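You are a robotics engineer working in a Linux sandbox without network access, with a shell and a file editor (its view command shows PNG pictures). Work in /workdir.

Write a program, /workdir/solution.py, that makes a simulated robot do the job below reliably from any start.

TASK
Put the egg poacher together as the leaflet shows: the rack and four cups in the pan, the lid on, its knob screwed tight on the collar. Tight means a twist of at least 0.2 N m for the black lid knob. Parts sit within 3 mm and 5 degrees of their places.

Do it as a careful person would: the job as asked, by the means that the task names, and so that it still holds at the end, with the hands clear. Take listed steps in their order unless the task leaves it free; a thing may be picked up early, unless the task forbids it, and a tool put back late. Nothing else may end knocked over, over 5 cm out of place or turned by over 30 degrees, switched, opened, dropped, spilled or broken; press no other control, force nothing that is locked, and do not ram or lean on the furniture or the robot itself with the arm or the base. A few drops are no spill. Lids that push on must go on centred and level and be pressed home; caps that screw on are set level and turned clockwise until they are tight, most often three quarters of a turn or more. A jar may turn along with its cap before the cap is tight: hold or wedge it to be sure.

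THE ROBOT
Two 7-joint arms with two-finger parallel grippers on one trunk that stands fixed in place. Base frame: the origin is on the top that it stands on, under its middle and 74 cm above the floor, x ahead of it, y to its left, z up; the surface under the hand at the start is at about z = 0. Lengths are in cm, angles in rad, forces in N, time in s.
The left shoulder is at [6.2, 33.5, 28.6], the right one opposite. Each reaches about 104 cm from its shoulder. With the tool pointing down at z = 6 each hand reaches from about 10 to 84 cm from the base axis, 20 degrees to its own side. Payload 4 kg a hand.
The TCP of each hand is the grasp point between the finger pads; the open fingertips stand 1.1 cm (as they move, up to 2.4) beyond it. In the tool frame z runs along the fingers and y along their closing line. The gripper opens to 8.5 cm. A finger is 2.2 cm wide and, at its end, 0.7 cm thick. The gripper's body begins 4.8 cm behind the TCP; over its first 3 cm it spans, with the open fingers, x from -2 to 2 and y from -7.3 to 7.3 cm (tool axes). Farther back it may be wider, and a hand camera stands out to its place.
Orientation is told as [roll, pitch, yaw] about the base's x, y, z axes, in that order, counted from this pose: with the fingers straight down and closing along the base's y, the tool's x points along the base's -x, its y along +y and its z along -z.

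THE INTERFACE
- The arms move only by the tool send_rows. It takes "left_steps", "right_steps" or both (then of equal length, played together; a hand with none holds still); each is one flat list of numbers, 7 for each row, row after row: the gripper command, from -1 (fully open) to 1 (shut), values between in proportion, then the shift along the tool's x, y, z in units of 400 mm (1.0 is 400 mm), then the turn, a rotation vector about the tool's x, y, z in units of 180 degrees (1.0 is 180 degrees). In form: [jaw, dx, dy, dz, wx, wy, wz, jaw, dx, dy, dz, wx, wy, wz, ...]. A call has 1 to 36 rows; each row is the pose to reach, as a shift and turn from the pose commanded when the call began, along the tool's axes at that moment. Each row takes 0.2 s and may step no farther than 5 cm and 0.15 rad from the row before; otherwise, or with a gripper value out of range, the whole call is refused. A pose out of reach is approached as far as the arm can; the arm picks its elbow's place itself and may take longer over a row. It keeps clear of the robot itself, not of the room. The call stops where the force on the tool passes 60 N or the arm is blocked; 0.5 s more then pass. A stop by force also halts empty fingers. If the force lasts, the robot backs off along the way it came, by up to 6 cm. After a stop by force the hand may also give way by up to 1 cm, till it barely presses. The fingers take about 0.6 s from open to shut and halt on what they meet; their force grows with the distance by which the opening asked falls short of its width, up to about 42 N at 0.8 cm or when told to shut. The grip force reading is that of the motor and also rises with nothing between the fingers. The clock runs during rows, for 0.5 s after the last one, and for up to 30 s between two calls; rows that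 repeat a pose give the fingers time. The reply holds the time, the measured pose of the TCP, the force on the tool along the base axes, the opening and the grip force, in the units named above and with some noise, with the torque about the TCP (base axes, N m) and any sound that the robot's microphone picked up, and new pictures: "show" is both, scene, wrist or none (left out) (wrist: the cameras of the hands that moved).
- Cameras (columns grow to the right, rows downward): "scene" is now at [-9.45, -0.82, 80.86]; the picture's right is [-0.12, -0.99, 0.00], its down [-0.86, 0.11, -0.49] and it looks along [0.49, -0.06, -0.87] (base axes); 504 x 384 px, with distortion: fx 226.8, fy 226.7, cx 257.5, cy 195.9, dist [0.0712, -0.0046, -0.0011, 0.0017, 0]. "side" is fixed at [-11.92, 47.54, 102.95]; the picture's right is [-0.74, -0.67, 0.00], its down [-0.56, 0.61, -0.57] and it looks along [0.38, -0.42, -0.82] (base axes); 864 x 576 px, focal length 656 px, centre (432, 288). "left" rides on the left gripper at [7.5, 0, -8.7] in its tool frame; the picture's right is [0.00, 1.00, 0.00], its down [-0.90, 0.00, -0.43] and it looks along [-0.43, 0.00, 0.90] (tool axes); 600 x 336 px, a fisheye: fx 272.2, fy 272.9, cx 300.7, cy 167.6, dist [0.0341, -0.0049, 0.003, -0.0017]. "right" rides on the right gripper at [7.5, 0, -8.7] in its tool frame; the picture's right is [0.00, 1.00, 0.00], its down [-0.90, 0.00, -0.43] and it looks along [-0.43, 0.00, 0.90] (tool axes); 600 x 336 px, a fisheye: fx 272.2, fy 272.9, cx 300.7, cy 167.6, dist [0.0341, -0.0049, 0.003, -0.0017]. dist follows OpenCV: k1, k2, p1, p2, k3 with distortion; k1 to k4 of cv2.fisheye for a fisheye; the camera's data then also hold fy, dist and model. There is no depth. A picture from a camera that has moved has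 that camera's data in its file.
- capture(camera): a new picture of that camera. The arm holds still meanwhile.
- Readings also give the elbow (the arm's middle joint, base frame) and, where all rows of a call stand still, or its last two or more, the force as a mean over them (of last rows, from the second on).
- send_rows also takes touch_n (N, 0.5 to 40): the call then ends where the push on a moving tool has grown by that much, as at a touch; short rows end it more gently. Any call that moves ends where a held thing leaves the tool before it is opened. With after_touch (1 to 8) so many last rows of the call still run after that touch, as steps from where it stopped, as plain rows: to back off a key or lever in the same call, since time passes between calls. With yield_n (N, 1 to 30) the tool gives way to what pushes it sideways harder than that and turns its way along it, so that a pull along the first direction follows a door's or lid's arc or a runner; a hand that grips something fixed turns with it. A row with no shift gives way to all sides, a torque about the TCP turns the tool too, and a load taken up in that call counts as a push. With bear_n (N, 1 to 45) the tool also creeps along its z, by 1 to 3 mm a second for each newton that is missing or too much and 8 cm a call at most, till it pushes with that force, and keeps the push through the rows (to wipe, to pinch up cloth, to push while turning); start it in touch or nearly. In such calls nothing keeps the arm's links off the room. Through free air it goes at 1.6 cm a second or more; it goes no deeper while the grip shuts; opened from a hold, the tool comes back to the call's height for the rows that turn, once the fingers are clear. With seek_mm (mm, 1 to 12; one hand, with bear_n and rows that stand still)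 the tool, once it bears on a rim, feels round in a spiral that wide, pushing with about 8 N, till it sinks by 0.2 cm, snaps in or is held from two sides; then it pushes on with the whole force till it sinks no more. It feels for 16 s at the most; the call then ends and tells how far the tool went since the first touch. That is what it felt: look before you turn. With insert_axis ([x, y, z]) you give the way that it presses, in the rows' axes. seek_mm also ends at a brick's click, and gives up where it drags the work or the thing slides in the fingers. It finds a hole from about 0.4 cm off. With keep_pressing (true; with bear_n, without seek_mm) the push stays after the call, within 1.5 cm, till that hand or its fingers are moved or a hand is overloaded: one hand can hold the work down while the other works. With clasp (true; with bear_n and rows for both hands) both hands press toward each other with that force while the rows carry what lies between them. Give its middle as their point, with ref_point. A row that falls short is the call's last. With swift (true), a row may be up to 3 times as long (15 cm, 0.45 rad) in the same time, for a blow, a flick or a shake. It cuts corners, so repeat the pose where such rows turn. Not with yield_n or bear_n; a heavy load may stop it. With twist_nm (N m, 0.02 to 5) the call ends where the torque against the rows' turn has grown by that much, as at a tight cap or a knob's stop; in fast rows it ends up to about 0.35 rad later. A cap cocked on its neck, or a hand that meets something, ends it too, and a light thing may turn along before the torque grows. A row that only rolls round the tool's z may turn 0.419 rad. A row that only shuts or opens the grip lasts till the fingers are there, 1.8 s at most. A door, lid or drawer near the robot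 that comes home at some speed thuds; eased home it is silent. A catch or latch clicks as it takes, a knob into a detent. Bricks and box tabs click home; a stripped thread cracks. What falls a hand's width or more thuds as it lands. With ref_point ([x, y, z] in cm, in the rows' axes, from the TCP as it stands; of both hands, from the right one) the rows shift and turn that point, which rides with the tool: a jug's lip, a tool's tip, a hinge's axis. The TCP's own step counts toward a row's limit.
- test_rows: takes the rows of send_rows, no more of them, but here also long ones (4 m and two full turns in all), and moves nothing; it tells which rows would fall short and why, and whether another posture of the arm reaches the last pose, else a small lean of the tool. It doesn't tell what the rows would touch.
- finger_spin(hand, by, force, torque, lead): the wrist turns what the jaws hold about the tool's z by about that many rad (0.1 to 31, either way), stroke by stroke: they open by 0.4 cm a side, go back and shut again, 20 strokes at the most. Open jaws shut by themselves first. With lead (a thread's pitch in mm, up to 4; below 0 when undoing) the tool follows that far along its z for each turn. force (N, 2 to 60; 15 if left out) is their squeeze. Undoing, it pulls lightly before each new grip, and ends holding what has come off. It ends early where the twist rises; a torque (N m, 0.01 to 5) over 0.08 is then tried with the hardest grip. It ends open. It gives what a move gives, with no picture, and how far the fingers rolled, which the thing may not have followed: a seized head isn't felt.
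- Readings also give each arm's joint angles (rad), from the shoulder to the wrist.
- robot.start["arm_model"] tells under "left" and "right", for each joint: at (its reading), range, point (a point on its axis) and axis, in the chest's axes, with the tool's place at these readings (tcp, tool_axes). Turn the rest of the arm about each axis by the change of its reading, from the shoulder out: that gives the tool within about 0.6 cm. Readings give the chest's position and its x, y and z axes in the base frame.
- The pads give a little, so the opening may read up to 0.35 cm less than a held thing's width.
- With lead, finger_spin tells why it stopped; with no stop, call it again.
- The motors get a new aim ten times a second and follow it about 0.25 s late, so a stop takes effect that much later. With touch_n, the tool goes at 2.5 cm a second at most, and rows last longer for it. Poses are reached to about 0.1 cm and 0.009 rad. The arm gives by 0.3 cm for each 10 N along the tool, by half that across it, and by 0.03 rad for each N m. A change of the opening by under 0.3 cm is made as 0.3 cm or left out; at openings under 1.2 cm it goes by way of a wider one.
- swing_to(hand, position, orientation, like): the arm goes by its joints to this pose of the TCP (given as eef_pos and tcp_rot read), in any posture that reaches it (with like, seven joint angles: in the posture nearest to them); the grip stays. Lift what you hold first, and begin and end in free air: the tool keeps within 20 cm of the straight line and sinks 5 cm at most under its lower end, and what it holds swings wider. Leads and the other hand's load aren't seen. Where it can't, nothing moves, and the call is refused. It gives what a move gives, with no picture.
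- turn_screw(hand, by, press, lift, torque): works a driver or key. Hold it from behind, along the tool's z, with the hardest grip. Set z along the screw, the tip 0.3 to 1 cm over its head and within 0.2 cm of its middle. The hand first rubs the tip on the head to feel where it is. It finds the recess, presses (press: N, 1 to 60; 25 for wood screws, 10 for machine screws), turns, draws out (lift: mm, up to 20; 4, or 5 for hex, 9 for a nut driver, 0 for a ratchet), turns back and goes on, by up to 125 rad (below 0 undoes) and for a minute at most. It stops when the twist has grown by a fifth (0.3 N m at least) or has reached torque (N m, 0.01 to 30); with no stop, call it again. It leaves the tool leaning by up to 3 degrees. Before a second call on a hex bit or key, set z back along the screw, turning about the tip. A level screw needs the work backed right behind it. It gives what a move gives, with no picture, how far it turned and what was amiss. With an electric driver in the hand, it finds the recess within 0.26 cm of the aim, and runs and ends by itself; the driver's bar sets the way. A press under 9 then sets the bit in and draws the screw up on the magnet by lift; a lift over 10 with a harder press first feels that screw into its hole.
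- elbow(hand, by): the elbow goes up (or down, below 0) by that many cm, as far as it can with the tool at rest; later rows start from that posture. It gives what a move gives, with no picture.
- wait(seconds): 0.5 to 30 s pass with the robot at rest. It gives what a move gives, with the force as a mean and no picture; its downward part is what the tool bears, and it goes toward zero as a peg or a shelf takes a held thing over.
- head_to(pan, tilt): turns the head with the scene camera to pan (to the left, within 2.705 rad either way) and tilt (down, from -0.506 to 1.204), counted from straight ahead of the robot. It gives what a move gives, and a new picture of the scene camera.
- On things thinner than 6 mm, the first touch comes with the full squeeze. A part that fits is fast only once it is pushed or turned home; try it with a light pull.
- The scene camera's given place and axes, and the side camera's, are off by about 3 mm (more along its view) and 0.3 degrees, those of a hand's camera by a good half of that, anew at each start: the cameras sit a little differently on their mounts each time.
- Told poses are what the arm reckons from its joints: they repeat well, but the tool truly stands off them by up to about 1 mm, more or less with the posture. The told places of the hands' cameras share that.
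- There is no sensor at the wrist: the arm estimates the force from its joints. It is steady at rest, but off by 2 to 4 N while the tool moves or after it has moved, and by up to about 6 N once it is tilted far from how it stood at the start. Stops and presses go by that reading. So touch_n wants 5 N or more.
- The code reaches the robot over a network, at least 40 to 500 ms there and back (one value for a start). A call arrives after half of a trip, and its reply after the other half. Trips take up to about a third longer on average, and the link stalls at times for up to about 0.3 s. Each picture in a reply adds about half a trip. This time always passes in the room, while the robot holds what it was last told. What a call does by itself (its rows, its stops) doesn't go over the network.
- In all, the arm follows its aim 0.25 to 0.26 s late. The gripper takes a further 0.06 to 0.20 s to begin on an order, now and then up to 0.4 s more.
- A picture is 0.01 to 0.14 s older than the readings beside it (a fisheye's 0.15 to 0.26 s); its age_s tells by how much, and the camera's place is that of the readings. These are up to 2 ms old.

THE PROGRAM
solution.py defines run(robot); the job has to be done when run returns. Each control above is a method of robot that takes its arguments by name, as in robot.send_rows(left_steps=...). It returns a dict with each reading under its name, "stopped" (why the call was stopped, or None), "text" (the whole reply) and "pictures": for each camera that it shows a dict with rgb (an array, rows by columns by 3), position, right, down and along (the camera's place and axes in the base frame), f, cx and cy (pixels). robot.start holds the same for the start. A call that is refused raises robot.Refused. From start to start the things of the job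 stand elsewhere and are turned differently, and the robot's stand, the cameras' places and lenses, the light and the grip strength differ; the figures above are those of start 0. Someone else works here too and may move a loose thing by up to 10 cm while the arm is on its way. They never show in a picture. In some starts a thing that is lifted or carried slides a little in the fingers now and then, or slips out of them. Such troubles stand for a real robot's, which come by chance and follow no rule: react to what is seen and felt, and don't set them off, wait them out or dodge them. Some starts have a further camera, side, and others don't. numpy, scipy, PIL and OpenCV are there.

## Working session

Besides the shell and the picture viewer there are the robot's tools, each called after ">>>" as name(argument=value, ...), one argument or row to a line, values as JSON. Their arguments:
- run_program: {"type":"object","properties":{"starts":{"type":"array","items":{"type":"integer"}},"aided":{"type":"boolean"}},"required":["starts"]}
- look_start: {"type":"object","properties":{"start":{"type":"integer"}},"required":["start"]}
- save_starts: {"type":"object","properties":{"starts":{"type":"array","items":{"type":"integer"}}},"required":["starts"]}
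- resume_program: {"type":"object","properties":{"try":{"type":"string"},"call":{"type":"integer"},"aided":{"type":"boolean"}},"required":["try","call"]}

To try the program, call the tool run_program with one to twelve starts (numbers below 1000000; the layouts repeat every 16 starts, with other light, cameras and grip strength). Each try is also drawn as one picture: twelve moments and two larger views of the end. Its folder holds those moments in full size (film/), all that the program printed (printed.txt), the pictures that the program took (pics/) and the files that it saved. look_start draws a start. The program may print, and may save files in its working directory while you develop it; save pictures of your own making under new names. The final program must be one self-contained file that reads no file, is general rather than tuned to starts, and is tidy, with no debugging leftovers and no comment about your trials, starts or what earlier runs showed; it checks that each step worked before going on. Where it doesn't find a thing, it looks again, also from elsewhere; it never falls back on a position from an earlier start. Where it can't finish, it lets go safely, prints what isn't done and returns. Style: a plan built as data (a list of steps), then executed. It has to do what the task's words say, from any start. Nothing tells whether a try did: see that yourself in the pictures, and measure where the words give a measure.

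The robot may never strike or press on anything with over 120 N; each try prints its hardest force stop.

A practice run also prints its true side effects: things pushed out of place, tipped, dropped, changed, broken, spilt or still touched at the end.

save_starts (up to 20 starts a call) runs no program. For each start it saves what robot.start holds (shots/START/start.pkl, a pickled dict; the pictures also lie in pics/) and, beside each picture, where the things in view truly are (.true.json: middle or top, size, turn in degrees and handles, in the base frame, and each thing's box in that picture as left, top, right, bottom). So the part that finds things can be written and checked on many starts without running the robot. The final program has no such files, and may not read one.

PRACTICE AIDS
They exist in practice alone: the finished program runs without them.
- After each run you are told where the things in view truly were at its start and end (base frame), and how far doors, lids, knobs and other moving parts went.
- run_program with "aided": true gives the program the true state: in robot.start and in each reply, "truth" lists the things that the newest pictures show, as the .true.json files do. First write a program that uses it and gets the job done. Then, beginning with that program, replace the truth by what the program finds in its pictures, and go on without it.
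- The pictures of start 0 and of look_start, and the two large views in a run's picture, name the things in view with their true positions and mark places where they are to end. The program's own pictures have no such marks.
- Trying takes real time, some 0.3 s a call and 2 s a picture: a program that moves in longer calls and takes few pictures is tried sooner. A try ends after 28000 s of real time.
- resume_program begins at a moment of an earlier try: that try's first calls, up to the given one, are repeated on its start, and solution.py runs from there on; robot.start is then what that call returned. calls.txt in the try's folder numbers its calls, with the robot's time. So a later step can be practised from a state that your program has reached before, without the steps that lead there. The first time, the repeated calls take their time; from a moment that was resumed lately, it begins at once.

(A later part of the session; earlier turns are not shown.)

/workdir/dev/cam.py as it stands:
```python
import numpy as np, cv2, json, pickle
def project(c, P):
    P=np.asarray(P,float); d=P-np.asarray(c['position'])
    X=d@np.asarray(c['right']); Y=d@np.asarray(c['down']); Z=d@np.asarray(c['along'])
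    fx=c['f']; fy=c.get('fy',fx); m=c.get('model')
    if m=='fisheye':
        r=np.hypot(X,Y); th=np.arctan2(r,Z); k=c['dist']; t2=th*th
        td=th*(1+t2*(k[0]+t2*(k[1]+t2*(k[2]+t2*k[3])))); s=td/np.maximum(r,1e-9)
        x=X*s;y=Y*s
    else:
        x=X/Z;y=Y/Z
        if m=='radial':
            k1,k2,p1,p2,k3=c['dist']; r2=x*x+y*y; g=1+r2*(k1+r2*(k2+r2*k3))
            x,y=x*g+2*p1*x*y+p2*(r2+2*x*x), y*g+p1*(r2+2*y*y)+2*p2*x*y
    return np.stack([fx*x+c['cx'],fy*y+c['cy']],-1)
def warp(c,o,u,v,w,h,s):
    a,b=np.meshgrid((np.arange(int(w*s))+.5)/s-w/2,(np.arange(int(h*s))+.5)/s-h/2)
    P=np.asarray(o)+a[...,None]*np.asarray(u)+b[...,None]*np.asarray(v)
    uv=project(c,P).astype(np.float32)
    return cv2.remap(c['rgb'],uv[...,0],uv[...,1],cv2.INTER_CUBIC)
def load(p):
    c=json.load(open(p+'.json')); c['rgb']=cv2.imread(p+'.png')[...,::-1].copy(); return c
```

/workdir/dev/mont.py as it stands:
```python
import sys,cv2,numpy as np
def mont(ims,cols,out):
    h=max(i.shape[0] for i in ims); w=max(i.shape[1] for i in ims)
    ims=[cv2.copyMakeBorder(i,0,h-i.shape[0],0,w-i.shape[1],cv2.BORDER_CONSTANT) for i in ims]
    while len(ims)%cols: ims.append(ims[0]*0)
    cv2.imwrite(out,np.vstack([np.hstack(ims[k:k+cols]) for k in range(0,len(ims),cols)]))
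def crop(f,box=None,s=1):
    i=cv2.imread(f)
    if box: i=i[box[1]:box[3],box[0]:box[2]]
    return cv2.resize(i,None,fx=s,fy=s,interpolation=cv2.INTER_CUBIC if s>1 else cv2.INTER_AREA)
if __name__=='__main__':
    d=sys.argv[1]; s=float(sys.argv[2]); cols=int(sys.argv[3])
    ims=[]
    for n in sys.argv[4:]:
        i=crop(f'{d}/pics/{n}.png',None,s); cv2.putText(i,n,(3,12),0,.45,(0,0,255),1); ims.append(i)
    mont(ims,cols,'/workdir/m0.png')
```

```bash
cd /workdir && cat src/g_hand.py src/h_crew.py
```

```text
# ---------------------------------------------------------------- driving the hands

class Rig:
    """The robot's controls and its newest readings."""

    def __init__(self, robot):
        self.robot = robot
        self.state = dict(robot.start)
        self.cameras = list(robot.start["pictures"])

    def call(self, control, **arguments):
        try:
            reply = getattr(self.robot, control)(**arguments)
        except self.robot.Refused as refusal:
            raise Setback(f"{control} was refused: {refusal}") from refusal
        self.state.update(reply)
        return reply

    def rest(self):
        self.call("wait", seconds=0.5)

    def picture(self, camera):
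        return self.call("capture", camera=camera)["pictures"][camera]


@dataclass
class Load:
    """A held part, and the tool's pose in that part's frame."""
    part: Part
    grip: Grip
    grasp: Pose

    def balls(self):
        return np.vstack([hand_balls(self.grip.release), moved(self.part.kind.balls(), self.grasp.inverse())])


class Hand:
    def __init__(self, rig, side):
        self.rig, self.side = rig, side
        chest = Pose(np.array(rig.state["chest position"]), np.array(rig.state["chest axes"]).T)
        self.arm = Arm(rig.state["arm_model"][side], chest)
        self.asked = self.width
        self.mount = None
        self.load = None

    def reading(self, name):
        return np.array(self.rig.state[f"{self.side}_{name}"], float)

    @property
    def pose(self):
        return Pose(self.reading("eef_pos"), Rotation.from_euler("xyz", self.reading("tcp_rot")).as_matrix() @ TOOL_DOWN)

    @property
    def posture(self):
        return self.reading("joint angles")

    @property
    def width(self):
        return float(self.reading("gripper_width"))

    def balls(self):
        return self.load.balls() if self.load else hand_balls(self.width)

    def bulk(self, postures=None):
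        """The balls of the whole arm, as it stands or in all of these postures."""
        postures = self.posture[None] if postures is None else postures
        limbs = self.arm.balls(postures, hand_balls(self.width))
        return np.vstack([self.arm.base, *(limb.reshape(-1, 4) for limb in limbs)])

    def holds(self, grip):
        return -0.25 < self.width - grip.width < 0.4

    def move(self, control, **arguments):
        """Makes a move, keeps track of the load and tells why the move was stopped, if it was."""
        stopped = self.rig.call(control, **arguments)["stopped"]
        if self.load:
            part = self.load.part
            part.pose = self.pose @ self.load.grasp.inverse()
            if not self.holds(self.load.grip):
                self.load, part.pose, part.state = None, part.pose.level(0.0), LOOSE
                raise Setback(f"the {part.kind.name} slipped out of the fingers")
        return stopped

    def rows(self, count, shift=np.zeros(3), twist=np.zeros(3), **guards):
        """Even rows to a shift and a turn in the tool's own axes."""
        jaw = np.clip(1 - 2 * self.asked / WIDEST, -1, 1)
        steps = [float(value) for k in range(1, count + 1)
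                 for value in (jaw, *(shift * k / count / 40), *(twist * k / count / np.pi))]
        return self.move("send_rows", **{f"{self.side}_steps": steps}, **guards)

    def jaws(self, opening):
        self.asked = opening
        self.rows(1)

    def line(self, goal, stride=3.0, **guards):
        """Goes straight to the goal. With a guard it tells whether something stopped it."""
        start = self.pose
        shift, twist = start.axes.T @ (goal.at - start.at), start.axes.T @ start.turn_to(goal)
        count = min(int(max(np.linalg.norm(shift) / stride, np.linalg.norm(twist) / 0.1)) + 1, 36)
        stopped = self.rows(count, shift, twist, **guards)
        if stopped and guards:
            return True
        if np.linalg.norm(self.pose.at - goal.at) > 0.6 or np.linalg.norm(self.pose.turn_to(goal)) > 0.05:
            raise Setback(f"the {self.side} hand fell short ({stopped or 'out of reach'})")
        return False

    def roll(self, angle, stride, **guards):
        """Turns clockwise about the tool's own axis, and tells whether something stopped it."""
        return bool(self.rows(int(abs(angle) / stride) + 1, twist=angle * UP, **guards))

    def swing(self, posture):
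        tool = self.arm.forward(posture[None])[0][0]
        angles = Rotation.from_matrix(tool.axes @ TOOL_DOWN).as_euler("xyz")
        stopped = self.move("swing_to", hand=self.side, position=tool.at.tolist(), orientation=angles.tolist(),
                            like=posture.tolist())
        if np.linalg.norm(self.pose.at - tool.at) > 1.5:
            raise Setback(f"the {self.side} arm did not arrive ({stopped})")




# ---------------------------------------------------------------- getting about and looking

@dataclass
class Way:
    """A posture of one arm, straight above the tool's goal of that index."""
    cost: float
    hand: Hand
    index: int
    posture: np.ndarray


class Crew:
    """The two arms and their cameras."""

    def __init__(self, robot):
        self.rig = Rig(robot)
        self.hands = [Hand(self.rig, side) for side in SIDES]
        self.layout = None

    def other(self, hand):
        return self.hands[hand is self.hands[0]]

    def space(self, hand, carried, without=(), partner=None):
        """The room for one arm, with the other arm in the postures given, else parked."""
        robot = self.other(hand).bulk(PARKED[None] if partner is None else partner)
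        return Space(hand.arm, carried, self.layout.room, np.vstack([MAST, robot]), self.layout.posts(without))

    def ways(self, hand, space, goals, rise, costs):
        index, postures, cost = space.postures(goals, rise)
        cost += costs[index] + 0.35 * np.abs(postures - hand.posture).max(1)
        return [Way(c, hand, i, q) for c, i, q in sorted(zip(cost, index, postures), key=lambda way: way[0])]

    def switch_cost(self, hand):
        return 0.3 * np.abs(self.other(hand).posture - PARKED).max()

    def reach(self, hand, posture):
        """Swings an arm to a posture round whatever is in the way; False if no route is found."""
        space = self.space(hand, hand.balls(), partner=self.other(hand).posture[None])
        space.floor, space.posts = KINDS["lid"].top + 1.5, space.posts + [0, 0, 1.2, 0.5]
        route = space.route(hand.posture, posture, 0.3 if hand.load else np.pi)
        for stop in route or ():
            if np.abs(stop - hand.posture).max() > 0.01:
                hand.swing(stop)
        return route is not None

    def rise(self, hand):
        """Lifts a hand straight up till it and its load are above everything on the mat."""
        balls = moved(hand.balls(), hand.pose)
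        short = self.layout.clear_height(hand.pose.at) - (balls[:, 2] - balls[:, 3]).min()
        if short > 0.5:
            hand.line(hand.pose.shifted(short * UP))

    def park(self, hand):
        self.rise(hand)
        if not self.reach(hand, PARKED):
            raise Setback(f"the {hand.side} arm has no way to its rest")

    def park_both(self):
        for hand in sorted(self.hands, key=lambda hand: -abs(hand.pose.at[1])):
            self.park(hand)

    def go(self, ways, alone=True):
        """Takes the cheapest of these ways that an arm can get to."""
        for way in sorted(ways, key=lambda way: way.cost)[:8]:
            if alone:
                self.park(self.other(way.hand))
            self.rise(way.hand)
            if self.reach(way.hand, way.posture):
                return way
        raise Setback("no arm can get there")

    def robot_balls(self):
        return np.vstack([MAST, *(hand.bulk() for hand in self.hands)])

    def view(self, camera):
        """A picture taken at rest."""
        self.rig.rest()
        picture, hand = self.rig.picture(camera), dict(zip(SIDES, self.hands)).get(camera)
        if hand and not hand.mount and hand.width > WIDEST - 0.2:
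            hand.mount = camera_mount(View(picture, NOTHING), hand.width)
        leaflet = self.layout.room.leaflet_balls() if self.layout else NOTHING
        view = View(picture, np.vstack([self.robot_balls(), leaflet]), hand and hand.mount)
        view.held = hand and hand.load and hand.load.part
        return view

    def look_at(self, middle, radius, attempt=0):
        """Brings a hand's camera near a place; each attempt looks from another side."""
        distance = 19 + 1.3 * radius + 5 * (attempt % 2)
        yaw, lean = np.array(list(product(around(12), (0.0, -0.3, -0.6, 0.3)))).T
        axes = tool_axes(yaw, lean)
        eyes = middle - distance * axes @ CAMERA.axes @ unit(np.array([0.0, -0.12, 1.0]))
        goals = Pose(eyes - axes @ CAMERA.at, axes)
        costs = 1.5 * np.abs(lean) + (attempt > 0) * 1.5 * np.cos(yaw - 2.4 * attempt)
        rim, ways = middle + min(radius, 4) * heading(around(8)), []
        for hand in self.hands:
            space = self.space(hand, hand_balls(WIDEST))
            space.floor = KINDS["lid"].top + 2.5
            hidden = [blocked(eye, rim, np.vstack([space.robot, hand.arm.base])).mean() for eye in eyes]
            ways += self.ways(hand, space, goals, 0.0, costs + 8 * np.array(hidden) + self.switch_cost(hand))
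        return self.view(self.go(ways).hand.side)

    def inspect(self, part, attempt):
        """Takes a close look at a part to learn just where it lies."""
        view = self.look_at(part.pose.at + part.kind.top / 2 * UP, part.kind.radius, attempt)
        self.layout.track(part, view, afresh=True)
        return view

    def search(self):
        """Looks over the whole mat for the parts that are lacking, then into the places that were hidden."""
        self.park_both()
        views, tried = [self.view(camera) for camera in self.rig.cameras], []
        self.layout.discover(views)
        while self.layout.lacking() and len(tried) < 6:
            place = self.layout.blind_spot(views, self.robot_balls(), tried)
            if place is None:
                return
            tried.append(place)
            with suppress(Setback):
                views.append(self.look_at(place, 7.0))
                self.layout.discover(views)
```

```bash
cd /workdir && cat src/i_job.py src/z_plan.py
```

```text
# ---------------------------------------------------------------- the job

TOUCH = 6.0
STROKE = 3.4
TIGHT = 0.45
HOLD_DOWN = 15.0


class Job(Crew):
    """The handling of the parts. Its steps are survey, add, tighten and withdraw."""

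    # ------------------------------------------------------------ taking and setting down

    def set_down_ways(self, hand, load, targets, costs):
        """Ways to bring a load to one of these poses."""
        kind = load.part.kind
        goals = targets @ load.grasp
        if kind.onto == "pan":
            costs = costs + 5 * dot(goals.axes[..., 0], heading(self.layout.base_for(kind).pose.yaw)) ** 2
        seated = [load.part, *(self.layout.assembled() if targets.at[0, 2] > 1 else ())]
        rise = self.layout.clear_height(targets.at[0]) - targets.at[0, 2]
        return self.ways(hand, self.space(hand, load.balls(), seated), goals, rise, costs)

    def choose_grasps(self, part, grip, targets, costs):
        """Ways to take a part so that it can be brought to one of the targets, and the grasps they point to."""
        grasps, lean = grip.poses()
        goals = part.pose @ grasps
        rise = self.layout.clear_height(part.pose.at) - part.pose.at[2]
        without = [part, *(self.layout.assembled() if part.pose.at[2] > 1 else ())]
        ways = []
        for hand in self.hands:
            space = self.space(hand, hand_balls(grip.opening), without)
            onward = {}
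            for way in self.ways(hand, space, goals, rise, 5 * np.abs(lean) + self.switch_cost(hand)):
                if way.index not in onward:
                    if sum(map(bool, onward.values())) >= 8 or len(onward) >= 30:
                        break
                    onward[way.index] = self.set_down_ways(hand, Load(part, grip, grasps[way.index]), targets, costs)
                if onward[way.index]:
                    way.cost += min(last.cost + 0.35 * (np.abs(last.posture - way.posture).max()
                                                        - np.abs(last.posture - hand.posture).max())
                                    for last in onward[way.index])
                    ways.append(way)
        return ways, grasps

    def take(self, part, grip, ways, grasps):
        """Picks a part up, with a last look from just above it."""
        way = self.go(ways)
        hand, grasp = way.hand, grasps[way.index]
        hand.jaws(grip.opening)
        above = (part.kind.top - grip.tips + 2.5) * UP
        hand.line((part.pose @ grasp).shifted(above))
        if self.layout.track(part, self.view(hand.side)) > 1.2:
            raise Setback(f"the {part.kind.name} has been moved")
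        goal = part.pose @ grasp
        hand.line(goal.shifted(above - UP))
        if hand.line(goal, stride=0.5, touch_n=TOUCH + 2) and hand.pose.at[2] > goal.at[2] + 0.3:
            raise Setback(f"the fingers met something above the {part.kind.name}")
        hand.jaws(grip.squeeze)
        if not hand.holds(grip):
            raise Setback(f"the fingers did not close on the {part.kind.name}")
        hand.load, part.state = Load(part, grip, part.pose.inverse() @ hand.pose), HELD
        hand.line(hand.pose.shifted(2 * UP), stride=0.7)
        self.gauge(hand)
        return hand

    def gauge(self, hand):
        """Measures how the load sits in the fingers, and gives the view that this was read from."""
        view, part = self.view(hand.side), hand.load.part
        found = fit_free(view, part.kind.looks, part.pose, hand.pose.axes, through_load=True)
        if found.support > 0.5:
            part.pose, hand.load.grasp = found.pose, found.pose.inverse() @ hand.pose
        return view

    def lower(self, hand, target):
        """Lowers the load onto its target till it touches, and tells how far above the target it rests."""
        goal = target @ hand.load.grasp
        hand.line(Pose(np.array([*goal.at[:2], hand.pose.at[2]]), goal.axes))
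        self.rig.rest()
        hand.line(goal.shifted(-0.7 * UP), stride=0.25, touch_n=TOUCH)
        return hand.pose.at[2] - goal.at[2]

    def let_go(self, hand):
        load, hand.load = hand.load, None
        load.part.state = LOOSE
        hand.jaws(load.grip.release)
        hand.line(hand.pose.shifted((load.part.kind.top - load.grip.tips + 0.5) * UP), stride=0.8)
        self.rise(hand)

    def spot_targets(self, part):
        spots = self.layout.free_spots(part, [hand.arm.shoulder for hand in self.hands])
        if not len(spots):
            raise Setback(f"there is no room to set the {part.kind.name} down")
        spots = spots[[0, *np.flatnonzero(apart(spots, spots[0]) > 12)[:1]]]
        targets = Pose.stack([Pose(spot, spin(yaw)) for spot in spots for yaw in around(12)])
        return targets, np.arange(len(targets.at)) // 12 * 2.0

    def set_aside(self, hand):
        """Sets the load down on a bare place of the mat."""
        targets, costs = self.spot_targets(hand.load.part)
        target = targets[self.go(self.set_down_ways(hand, hand.load, targets, costs)).index]
        hand.line((target @ hand.load.grasp).shifted(2.5 * UP), stride=0.5, touch_n=TOUCH + 4)
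        self.lower(hand, target)
        hand.load.part.pose = hand.load.part.pose.level(0.0)
        self.let_go(hand)

    def find(self, kind, attempt):
        """A loose part of this kind, freshly seen. Those that lie in the open come first."""
        if kind in self.layout.lacking():
            self.search()
        feet = self.robot_balls()[self.robot_balls()[:, 2] < 3]
        loose = sorted(self.layout.known(kind, LOOSE), key=lambda part: -apart(feet, part.pose.at).min() - 50 * part.pose.at[2])
        if not loose:
            raise Setback(f"no {kind.name} is in sight")
        part = loose[attempt // 3 % len(loose)]
        self.inspect(part, attempt)
        return part

    def fetch(self, kind, attempt):
        """Takes a part of this kind, first moving it into the open if no hand can take it as its seat needs."""
        for _ in range(2):
            part = self.find(kind, attempt)
            seats = self.layout.base_for(kind).pose @ self.layout.free_seats(kind)
            ways, grasps = self.choose_grasps(part, kind.grip, seats, self.seat_costs(seats))
            if ways:
                return self.take(part, kind.grip, ways, grasps)
            ways, grasps = self.choose_grasps(part, kind.rough_grip, *self.spot_targets(part))
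            self.set_aside(self.take(part, kind.rough_grip, ways, grasps))
        raise Setback(f"no hand can bring the {kind.name} to its seat")

    def seat_costs(self, seats):
        """Seats that only one arm reaches are filled first, while there is a choice of parts."""
        return -0.08 * np.max([apart(seats.at, hand.arm.shoulder) for hand in self.hands], axis=0)

    def seat(self, hand):
        """Sets the load into its place, after a look at it and at what it goes onto."""
        part = hand.load.part
        base, seats = self.layout.base_for(part.kind), self.layout.free_seats(part.kind)
        targets = base.pose @ seats
        seat = seats[self.go(self.set_down_ways(hand, hand.load, targets, self.seat_costs(targets))).index]
        above = max(post[2] for member in self.layout.assembled() for post in member.posts()) + 0.9
        hand.line((base.pose @ seat).level(above) @ hand.load.grasp)
        if self.layout.track(self.layout.landmark(), self.gauge(hand)) > 1.5:
            raise Setback("the pan has been moved")
        short = self.lower(hand, base.pose @ seat)
        if short > 0.35 and part.kind.onto == "lid":
            hand.rows(2, bear_n=8, seek_mm=4, insert_axis=(hand.pose.axes.T @ -UP).tolist())
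            short = self.lower(hand, part.pose.level((base.pose @ seat).at[2]))
        if abs(short) > 0.35:
            raise Setback(f"the {part.kind.name} came to rest {short:+.1f} cm off its seat's height")
        self.let_go(hand)
        self.layout.confirm(part, base.pose @ seat, self.view(hand.side))

    # ------------------------------------------------------------ screwing

    def sweep(self, hand, posture):
        """The postures that a stroke about this one goes through."""
        q, tool, postures = np.array([posture, posture]), hand.arm.forward(posture[None])[0][0], [posture]
        for angle in np.linspace(0, STROKE / 2, 5)[1:]:
            q = hand.arm.follow(q, Pose(tool.at, spin(np.array([angle, -angle])) @ tool.axes))[0]
            postures += list(q)
        return np.array(postures)

    def steadying_poses(self):
        """Poses in which slanting fingers rest on the glass near the lid's rim, and the cost of each."""
        side, slant = np.array(list(product(around(24), (0.0, -0.4, 0.4, -0.8, 0.8)))).T
        axes = tool_axes(side + slant + np.pi, np.full(len(side), -np.pi / 4))
        corner = self.layout.landmark().pose.at + 8.5 * heading(side) + 3.5 * UP
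        return Pose(corner - PAD_HALF * axes[..., 0] - tip_reach(1.5) * axes[..., 2], axes), 1.5 * np.abs(slant)

    def share_out(self, at):
        """Chooses how one hand turns the knob from this place, and the ways for the other to steady the lid."""
        options, rise = [], HEADROOM + 2
        rests, costs = self.steadying_poses()
        goals = Pose(np.tile(at, (24, 1)), tool_axes(around(24)))
        for hand in self.hands:
            space = self.space(hand, hand_balls(KNOB_GRIP.opening), self.layout.assembled())
            ways = [way for way in self.ways(hand, space, goals, rise, np.zeros(24)) if abs(way.posture[6]) < 0.6]
            for way in ways[:6]:
                swept = self.sweep(hand, hand.arm.follow(way.posture[None], goals[way.index])[0][0])
                if hand.arm.within(swept).all() and space.slack(swept).min() > 0:
                    helper = self.other(hand)
                    beside = self.space(helper, hand_balls(1.5), self.layout.assembled(), np.vstack([swept, way.posture]))
                    helps = self.ways(helper, beside, rests, rise, costs)
                    if helps:
                        options.append((way.cost + helps[0].cost, way, helps))
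        if not options:
            raise Setback("the arms cannot turn the knob and hold the lid")
        return min(options, key=lambda option: option[0])[1:]

    def steady(self, helps):
        """Rests one hand on the lid; gives that hand and its upward force reading in free air."""
        way = self.go(helps)
        hand, rest = way.hand, self.steadying_poses()[0][way.index]
        hand.jaws(1.5)
        hand.line(rest.shifted(1.5 * UP))
        self.rig.rest()
        free = hand.reading("wrist_force")[2]
        if not hand.line(rest.shifted(-UP), stride=0.25, touch_n=TOUCH) or abs(hand.pose.at[2] - rest.at[2]) > 0.8:
            raise Setback("the helping hand did not come to rest on the lid")
        return hand, free

    def press(self, hand, free):
        """Holds lid and pan down. Any stop of a move takes this push away, so it is renewed as needed."""
        for _ in range(5):
            short = HOLD_DOWN - (hand.reading("wrist_force")[2] - free)
            if short < 3:
                return
            hand.rows(3, hand.pose.axes.T @ (-min(short / 18, 0.6) * UP))
        raise Setback("the helping hand gets no hold on the lid")

    def twist(self, hand):
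        self.rig.rest()
        return hand.reading("moment")[2]

    def turn_knob(self, hand, helper, free):
        """Turns stroke by stroke. The knob is tight when letting go of it relieves a firm twist."""
        middle = hand.pose
        for _ in range(12):
            self.press(helper, free)
            hand.roll(-STROKE / 2 - middle.turn_to(hand.pose) @ middle.axes[:, 2], 0.4)
            hand.jaws(0.0)
            if not hand.holds(KNOB_GRIP):
                raise Setback("the fingers did not close on the knob")
            slack = self.twist(hand)
            if hand.roll(STROKE, 0.15, twist_nm=TIGHT):
                self.press(helper, free)
                for _ in range(6):
                    hand.roll(0.04, 0.03)
                    if self.twist(hand) - slack > TIGHT + 0.1:
                        break
            held = self.twist(hand)
            hand.jaws(KNOB_GRIP.release)
            if held - self.twist(hand) > TIGHT - 0.05:
                return
        raise Setback("the knob did not get tight")

    # ------------------------------------------------------------ the steps

    def survey(self, attempt):
        """Makes out the room, the pan and the parts."""
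        if attempt:
            self.rig.call("head_to", pan=0.3 * np.sin(2.4 * attempt), tilt=1.0)
        self.layout = Layout(find_room([self.view(camera) for camera in self.rig.cameras]))
        self.search()
        if KINDS["pan"] in self.layout.lacking():
            raise Setback("the pan is not in sight")
        self.inspect(self.layout.landmark(), attempt)

    def add(self, attempt, name):
        """Brings one more part of this kind into its place."""
        kind = KINDS[name]
        hand = next((hand for hand in self.hands if hand.load), None)
        if hand and (hand.load.grip is not kind.grip or attempt % 3 == 0):
            self.set_aside(hand)
            hand = None
        if attempt and not hand:
            self.layout.discover_on_top(kind, self.inspect(self.layout.landmark(), attempt))
        self.seat(hand or self.fetch(kind, attempt))

    def tighten(self, attempt):
        lid = self.layout.landmark()
        if attempt:
            self.inspect(lid, attempt)
        hold = (KINDS["knob"].seats[0].at[2] + KNOB_GRIP.tips - 0.3 + tip_reach(KNOB_GRIP.width)) * UP
        way, helps = self.share_out(lid.pose.at + hold)
        helper, free = self.steady(helps)
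        self.press(helper, free)
        hand = self.go([way], alone=False).hand
        hand.jaws(KNOB_GRIP.opening)
        if self.layout.track(lid, self.view(hand.side)) > 1.5:
            raise Setback("the pan has been moved")
        goal = Pose(lid.pose.at + hold, tool_axes(around(24)[way.index]))
        hand.line(goal.shifted(2.5 * UP))
        if hand.line(goal, stride=0.5, touch_n=TOUCH + 2) and hand.pose.at[2] > goal.at[2] + 0.3:
            raise Setback("the fingers met something above the knob")
        self.turn_knob(hand, helper, free)
        self.rise(hand)
        self.rise(helper)

    def withdraw(self, attempt):
        """Sets down whatever is still held and parks the arms."""
        for hand in self.hands:
            if hand.load:
                self.set_aside(hand)
        if self.layout:
            self.park_both()

    def recover(self):
        """Frees the hands from whatever they touch, keeping hold of a load."""
        for hand in self.hands:
            if not hand.load and hand.asked < hand.width + 0.1 < WIDEST - 1:
                hand.jaws(hand.width + 1.0)
            if self.layout:
                self.rise(hand)

# ---------------------------------------------------------------- the plan

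@dataclass(frozen=True)
class Step:
    what: str
    action: object
    arguments: tuple = ()
    attempts: int = 8


PLAN = [
    Step("find the pan and the parts", Job.survey),
    Step("set the rack into the pan", Job.add, ("rack",)),
    *(Step(f"set cup {number} into the rack", Job.add, ("cup",)) for number in (1, 2, 3, 4)),
    Step("put the lid on", Job.add, ("lid",)),
    Step("put the collar on the lid's stud", Job.add, ("collar",)),
    Step("put the knob on the stud", Job.add, ("knob",)),
    Step("screw the knob tight", Job.tighten, attempts=3),
]
FINISH = Step("let go and take the hands away", Job.withdraw, attempts=3)


def carry_out(job, step):
    for attempt in range(step.attempts):
        try:
            if attempt:
                job.recover()
            step.action(job, attempt, *step.arguments)
            return True
        except Setback as setback:
            print(f"{step.what}: {setback}")
    return False


def run(robot):
    job, to_do = Job(robot), list(PLAN)
    while to_do and carry_out(job, to_do[0]):
        to_do.pop(0)
    if not carry_out(job, FINISH):
        to_do.append(FINISH)
    print("Not done: " + "; ".join(step.what for step in to_do) if to_do else "The egg poacher is put together.")
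```

```bash
cd /workdir; ls dev runs; cat dev/L.py; cat dev/w_log.py; cat dev/w_truth.py
```

```text
dev:
L.py
cam.py
exp0.py
fake.py
kin0.py
lib0.py
mont.py
o0
o1
prof.py
t.py
t1.py
t10.py
t11.py
t12.py
t13.py
t14.py
t15.py
t16.py
t17.py
t18.py
t19.py
t2.py
t3.py
t4.py
t5.py
t6.py
t7.py
t8.py
t9.py
tune.py
v0.py
w_log.py
w_truth.py

runs:
002_start8
003_start4
004_start8
005_start24
005_start40
005_start8
006_start24
007_start24
008_start24
009_start24
010_start24
011_start0
011_start6
import glob,json,pickle,sys,time
sys.path.insert(0,'/workdir/dev')
exec(''.join(open(f).read() for f in sorted(glob.glob('/workdir/src/[a-z]_*.py'))))
from cam import load
from mont import mont
np.set_printoptions(precision=2,suppress=True,linewidth=160)
def start(s): return pickle.load(open(f'/workdir/shots/{s}/start.pkl','rb'))
def truth(s):
    T={}
    for f in glob.glob(f'/workdir/shots/{s}/pics/*.true.json'):
        for t in json.load(open(f))['things']: T[(t['name'],tuple(t['centre']))]=t
    return [dict(t,kind=t['name'].split()[-1]) for t in T.values() if 'poach' in t['name'] or ' lid ' in t['name']]
def arms(st):
    chest=Pose(np.array(st['chest position']),np.array(st['chest axes']).T)
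    return {h:Arm(st['arm_model'][h],chest) for h in SIDES}
def records(run):
    R=pickle.load(open(f'/workdir/runs/{run}/rec.pkl','rb'))
    for r in R: r['pic']['rgb']=cv2.imdecode(r['pic']['rgb'],1); r['run']=run
    return R
def tool_of(st,h): return Pose(np.array(st[h+'_eef_pos']),Rotation.from_euler('xyz',st[h+'_tcp_rot']).as_matrix()@TOOL_DOWN)
def outlines(): return {k:v.looks.outline for k,v in KINDS.items()}
def overlay(view,outline,pose,scale=3,size=None,through=False,gamma=1):
    t=Trace.of(view,outline,pose,2,through); px=view.project(t.points) if t else []; o,f=t.offsets(2) if t else ([],[])
    im=np.ascontiguousarray(np.asarray(view.camera['rgb'])[...,::-1])
    if gamma!=1: im=(255*(im/255.)**gamma).astype('uint8')
    if not len(px): px=view.project(pose.at[None]); o=[]
    lo,hi=px.min(0)-10,px.max(0)+10
    if size: scale=size/max(hi-lo); c=(lo+hi)/2; lo=c-size/scale/2; hi=c+size/scale/2
    M=np.array([[scale,0,-lo[0]*scale],[0,scale,-lo[1]*scale]]); im=cv2.warpAffine(im,M,tuple(np.round((hi-lo)*scale).astype(int).tolist()),flags=cv2.INTER_CUBIC)
    for p,oo,ff in zip(px,o,f): cv2.circle(im,tuple(np.round((p-lo)*scale*16).astype(int).tolist()),20,(0,255,0) if ff and abs(oo)<1.2 else (0,0,255),-1,cv2.LINE_AA,4)
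    return im
def dataset(*runs):
    """records with a View and the true poses"""
    out=[]
    for run in runs:
        R=records(run); A=arms(R[0]['state'])
        mount={r['cam']:camera_mount(View(r['pic'],NOTHING),r['state'][r['cam']+'_gripper_width']) for r in R[:4] if r['cam'] in SIDES}
        for r in R[4:]:
            st=r['state']; B=[MAST]
            for h in SIDES: B+=[A[h].base,*(b[0] for b in A[h].balls(np.array([st[h+'_joint angles']]),hand_balls(st[h+'_gripper_width'])))]
            v=r['view']=View(r['pic'],np.vstack(B),mount.get(r['cam']) or Pose(np.zeros(3)))
            r['true']=[(t['name'].split()[-1],t) for t in r['truth'] or () if t['name'].split()[-1] in KINDS and ('poach' in t['name'] or ' lid ' in t['name'])]
            if r['cam'] in r['loads']:
                k,at,ax=r['loads'][r['cam']]; v.held=Part(KINDS[k],tool_of(st,r['cam'])@Pose(at,ax).inverse())
            out.append(r)
    return out
def cases(D,kind,what=('track','gauge','confirm')):
    for r in D:
        for t in r['tags']:
            if t[0] in what and t[1]==kind: yield r,t[0],Pose(np.array(t[2]),spin(t[3]))
def crop(r,at,half,size=450,gamma=.7):
    v=r['view']; c=v.project(np.array([at]))[0]; d=np.linalg.norm(at-v.eye.at); h=half/d*v.camera['f']; s=size/2/h
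    im=np.ascontiguousarray(np.asarray(v.camera['rgb'])[...,::-1]); im=(255*(im/255.)**gamma).astype('uint8')
    M=np.array([[s,0,size/2-c[0]*s],[0,s,size/2-c[1]*s]])
    return cv2.warpAffine(im,M,(size,size),flags=cv2.INTER_CUBIC),lambda P:np.round((v.project(np.array(P,float))*s+M[:,2])).astype(int)
def start_views(s):
    st=start(s); A=arms(st); B=[MAST]
    for h in SIDES: B+=[A[h].base,*(b[0] for b in A[h].balls(np.array([st[h+'_joint angles']]),hand_balls(st[h+'_gripper_width'])))]
    return {c:View(p,np.vstack(B)) for c,p in st['pictures'].items()}
def true_room(T):
    lf=[t for t in T if t['kind']=='leaflet'][0]['centre']
    return Room(lf[1]-60,lf[1]+60,-8,lf[0]+12,np.array([lf[0]-9.65,lf[1],0]))


# ======== dev wrapper: logging
import pickle, time as _time
REC = []
LOG = open("log.txt", "w")
def log(*a):
    print(*a, file=LOG, flush=True)
np.set_printoptions(precision=2, suppress=True, linewidth=200)
_call = Rig.call
def call(self, control, **a):
    try:
        r = _call(self, control, **a)
    except Setback as e:
        log("REFUSED", control, str(e)[:300]); raise
    self.n = getattr(self, "n", 0) + 1
    side = a.get("hand") or next((k[:-6] for k in a if k.endswith("_steps")), None)
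    if side:
        self.side = side
        g = {k: v for k, v in a.items() if k in ("touch_n", "twist_nm")}
        extra = np.abs(np.array(a["like"]) - r[side + "_joint angles"]).max().round(2) if "like" in a else len(a[side + "_steps"]) // 7
        log(self.n, r["time_s"], control[:5], side[0], extra, g or "", r[side + "_eef_pos"], r[side + "_tcp_rot"], "w", r[side + "_gripper_width"], r[side + "_grasp_force"],
            "F", r[side + "_wrist_force"], "Mz", r[side + "_moment"][2], (r["stopped"] or "")[:90], {k: v for k, v in r.items() if "sound" in k or "hear" in k} or "")
    elif control == "wait" and getattr(self, "side", None) and getattr(self, "screwing", 0):
        log(self.n, "   rest Mz", r[self.side + "_moment"][2], "F", r["left_wrist_force"], r["right_wrist_force"])
    if control == "capture":
        self.truth = r.get("truth")
        self.keep(a["camera"], r["pictures"][a["camera"]])
    return r
def keep(self, cam, p):
    J = self.job
    REC.append(dict(n=getattr(self, "n", 0), cam=cam, pic={**p, "rgb": cv2.imencode(".png", np.asarray(p["rgb"]))[1]}, truth=self.truth, tags=[],
                    state={k: v for k, v in self.state.items() if k not in ("pictures", "text", "truth")},
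                    loads={h.side: (h.load.part.kind.name, h.load.grasp.at, h.load.grasp.axes) for h in J.hands if h.load}))
Rig.call, Rig.keep = call, keep
_init = Job.__init__
def init(self, robot):
    _init(self, robot); self.rig.job = self; self.rig.truth = robot.start.get("truth")
    for cam, p in robot.start["pictures"].items(): self.rig.keep(cam, p)
Job.__init__ = init
_carry = carry_out
def carry_out(job, step):
    log("=====", step.what, job.rig.state["time_s"])
    job.rig.screwing = "screw" in step.what
    return _carry(job, step)
_sinit = Setback.__init__
def sinit(self, *a):
    _sinit(self, *a); log("!!!!! SETBACK", *a)
Setback.__init__ = sinit
_run = run
def run(robot):
    t0 = _time.time()
    try:
        _run(robot)
    finally:
        pickle.dump(REC, open("rec.pkl", "wb")); print("real s", round(_time.time() - t0), "sim", REC[-1]["state"]["time_s"])
def true_of(rig, kind, near):
    T = [t for t in rig.truth or () if t["name"].split()[-1] == kind.name and ("poach" in t["name"] or " lid " in t["name"])]
    if not T: return None
    t = min(T, key=lambda t: apart(t["centre"], near.at))
    period = {"pan": np.pi, "rack": np.pi / 2, "cup": 2 * np.pi}.get(kind.name)
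    yaw = near.yaw + (wrap(np.radians(t["yaw"]) - near.yaw, period) if period else 0)
    p = Pose(np.array([*t["centre"][:2], t["centre"][2] - kind.top / 2]), spin(yaw)); p.t = t
    return p


# ======== dev wrapper: truth in place of perception
def take_stock(self):
    lf = [t for t in self.rig.truth if "poacher leaflet" in t["name"]][0]["centre"]
    self.room = Room(lf[1] - 60, lf[1] + 60, -8, lf[0] + 12, np.array([lf[0] - 9.65, lf[1], 0]))
def overview(self):
    self.rig.rest()
    for cam in ("scene", "left", "right", "side"):
        self.rig.picture(cam); REC[-1]["tags"].append(("overview",))
        for t in self.rig.truth:
            k = t["name"].split()[-1]
            if k in KINDS and ("poach" in t["name"] or " lid " in t["name"]) and not any(p.kind.name == k and apart(p.pose.at, t["centre"]) < 1 for p in self.parts):
                self.parts.append(Part(KINDS[k], Pose(np.array([*t["centre"][:2], 0.]), spin(np.radians(t["yaw"]))), k == "pan"))
def track(self, part, view):
    p = true_of(self.rig, part.kind, part.pose)
    if p is None: raise Setback(f"{part.kind.name} not in view")
    REC[-1]["tags"].append(("track", part.kind.name, p.at, p.yaw))
    d = apart(p.at, part.pose.at); log("   track", part.kind.name, p.t["centre"], p.t["yaw"], p.t["tilt"], "moved", d.round(2))
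    if not part.placed: part.pose = p.level(p.at[2] if p.at[2] > .3 else 0)
    else: self.update(part, p.level(part.pose.at[2]))
    return d
def gauge(self, hand, view):
    part = hand.load.part; p = true_of(self.rig, part.kind, part.pose)
    if p is None: log("   gauge: not in truth"); return
    REC[-1]["tags"].append(("gauge", part.kind.name, p.at, p.yaw))
    log("   gauge", part.kind.name, "true-believed", p.at - part.pose.at, round(np.degrees(wrap(p.yaw - part.pose.yaw)), 1), "tilt", p.t["tilt"])
    part.pose = Pose(p.at, spin(wrap(p.yaw - part.pose.yaw)) @ part.pose.axes); hand.load.grasp = part.pose.inverse() @ hand.pose
def confirm(self, hand, part, seat):
    view = self.view(hand); self.track(self.landmark(), view)
    p = true_of(self.rig, part.kind, part.pose)
    if p is None: return
    REC[-1]["tags"].append(("confirm", part.kind.name, p.at, p.yaw))
    log("   confirm", part.kind.name, p.at - part.pose.at, round(np.degrees(wrap(p.yaw - part.pose.yaw)), 1), "tilt", p.t["tilt"])
Job.take_stock, Job.overview, Job.track, Job.gauge, Job.confirm = take_stock, overview, track, gauge, confirm
```

```bash
cd /workdir && cat dev/fake.py; ls runs/011_start0 | head -20; ls runs/011_start0/pics | head -5; head -c 1500 shots/0/pics/*scene.true.json
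```

```text
"""kinematic stand-in for the robot, for testing the planning"""
from L import *
import L
class Fake:
    class Refused(Exception): pass
    def __init__(s,st):
        s.start=st; s.A=arms(st); s.q={h:np.array(st[h+'_joint angles']) for h in SIDES}; s.w={h:8.5 for h in SIDES}; s.t=0; s.n=0; s.want=None; s.log=[]; s.turn=0; s.M=0
    def reply(s,stopped=None):
        r={'stopped':stopped,'pictures':{c:None for c in('left','right','scene')},'time_s':s.t}
        for h in SIDES:
            t=s.A[h].forward(s.q[h][None])[0][0]
            r.update({h+'_eef_pos':t.at,h+'_tcp_rot':Rotation.from_matrix(t.axes@TOOL_DOWN).as_euler('xyz'),h+'_joint angles':s.q[h],h+'_gripper_width':s.w[h],h+'_moment':[0,0,s.M]})
        return r
    def wait(s,seconds): s.t+=seconds+.3; return s.reply()
    def capture(s,camera): s.t+=.4; return s.reply()
    def swing_to(s,hand,position,orientation,like):
        d=np.abs(np.array(like)-s.q[hand]).max(); s.t+=d/.35+1; s.q[hand]=np.array(like); s.n+=1; s.log.append(f'{hand[0]}{d:.1f}'); return s.reply()
    def send_rows(s,touch_n=None,twist_nm=None,**k):
        (key,v),=k.items(); h=key.split('_')[0]; v=np.reshape(v,(-1,7)); assert len(v)<=36
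        t=s.A[h].forward(s.q[h][None])[0][0]; stopped=None
        if touch_n and s.short: v[:,1:4]*=1-s.short/np.linalg.norm(v[-1,1:4]*40); stopped='touch'; s.short=0
        for r in v:
            g=t@Pose(r[1:4]*40,turn(r[4:]*np.pi)); s.q[h]=s.A[h].follow(s.q[h][None],g)[0][0]
        w=(1-v[-1,0])/2*8.5; s.w[h]=s.want if w in(0,6.5) or abs(w-6.5)<1e-6 else w; s.M=0
        if twist_nm:
            s.turn+=v[-1,6]*np.pi
            if s.turn>25: stopped='twist'; s.M=.6
        s.t+=.2*len(v)+.8+(.5 if len(v)==1 else 0); return s.reply(stopped)
    short=0
def play(st,T,verbose=False):
    F=Fake(st)
    def take_stock(self):
        lf=[t for t in T if t['kind']=='leaflet'][0]['centre']
        self.room=Room(lf[1]-60,lf[1]+60,-8,lf[0]+12,np.array([lf[0]-9.65,lf[1],0]))
    def overview(self):
        self.parts=[Part(KINDS[t['kind']],Pose(np.array([*t['centre'][:2],0.]),spin(np.radians(t['yaw']))),t['kind']=='pan') for t in T if t['kind'] in KINDS]
    Job.take_stock=take_stock; Job.overview=overview; Job.track=lambda *a:0; Job.gauge=lambda *a:0; Job.confirm=lambda *a:0
    def take(self,part,grip,ways,grasps):
        F.want=grip.width; h=O['take'](self,part,grip,ways,grasps)
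        F.log.append(f"[{part.kind.name}{'' if grip is part.kind.grip else '*'} {np.pi-h.pose.tilt:.2f}]"); return h
    def lower(self,hand,target): F.short=.7; return O['lower'](self,hand,target)
    def steady(self,helps): F.short=1; F.want=3.55; return O['steady'](self,helps)
    Job.take=take; Job.lower=lower; Job.steady=steady
    t0=time.time(); run(F); print(f'   sim {F.t:.0f}s cpu {time.time()-t0:.0f}s swings {F.n}',' '.join(l for l in F.log if verbose or l[0]=='['))
O={k:getattr(Job,k) for k in('take','lower','steady')}
if __name__=='__main__':
    for s in map(int,sys.argv[1:]):
        print(s,end=' '); play(start(s),truth(s),len(sys.argv)<4)
calls.txt
film
film.png
log.txt
pics
printed.txt
rec.pkl
solution.py
000_left.json
000_left.png
000_right.json
000_right.png
000_scene.json
{"time_s": 0.0, "things": [{"name": "poacher pan", "centre": [38.8, -15.4, 2.8], "size": [27.9, 20.9, 5.6], "yaw": 89.0, "tilt": 0, "foot_top_z": [0.0, 5.6], "box": [245, 160, 314, 208]}, {"name": "poacher rack", "centre": [46.3, 29.9, 1.4], "size": [19.8, 19.8, 2.8], "yaw": 144.0, "tilt": 0, "foot_top_z": [0.0, 2.8], "box": [144, 165, 193, 205]}, {"name": "poaching cup", "centre": [39.5, 6.2, 2.3], "size": [7.0, 7.0, 4.6], "yaw": 22.0, "tilt": 0, "foot_top_z": [0.0, 4.6], "box": [217, 180, 235, 197]}, {"name": "poaching cup", "centre": [11.2, 9.3, 2.3], "size": [7.0, 7.0, 4.6], "yaw": 80.0, "tilt": 0, "foot_top_z": [0.0, 4.6], "box": [210, 250, 231, 272]}, {"name": "poaching cup", "centre": [18.5, 24.5, 2.3], "size": [7.0, 7.0, 4.6], "yaw": 46.0, "tilt": 0, "foot_top_z": [0.0, 4.6], "box": [166, 235, 187, 255]}, {"name": "poaching cup", "centre": [11.2, -17.4, 2.3], "size": [7.0, 7.0, 4.6], "yaw": 110.0, "tilt": 0, "foot_top_z": [0.0, 4.6], "box": [288, 241, 308, 261]}, {"name": "glass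 poacher lid", "centre": [52.2, -46.9, 3.3], "size": [20.8, 20.8, 6.5], "yaw": -74.0, "tilt": 0, "foot_top_z": [0.0, 6.5], "box": [320, 135, 369, 175]}, {"name": "steel lid collar", "centre": [16.5, -30.0, 0.5], "size": [4.2, 4.0, 0.9], "yaw": -70.0, "tilt": 0, "foot_top_z": [0.0, 0.9], "box": [321, 229, 334, 241]}, {"name": "black lid knob", "centre": [29.8, -38.3, 1.4], "size": [3.6, 3.6, 2.8], "yaw": 166.0, "tilt": 0, "foot_top_z": [0.0, 2.8], "box": [335, 194, 345, 204]}, {"name": "egg poac
```

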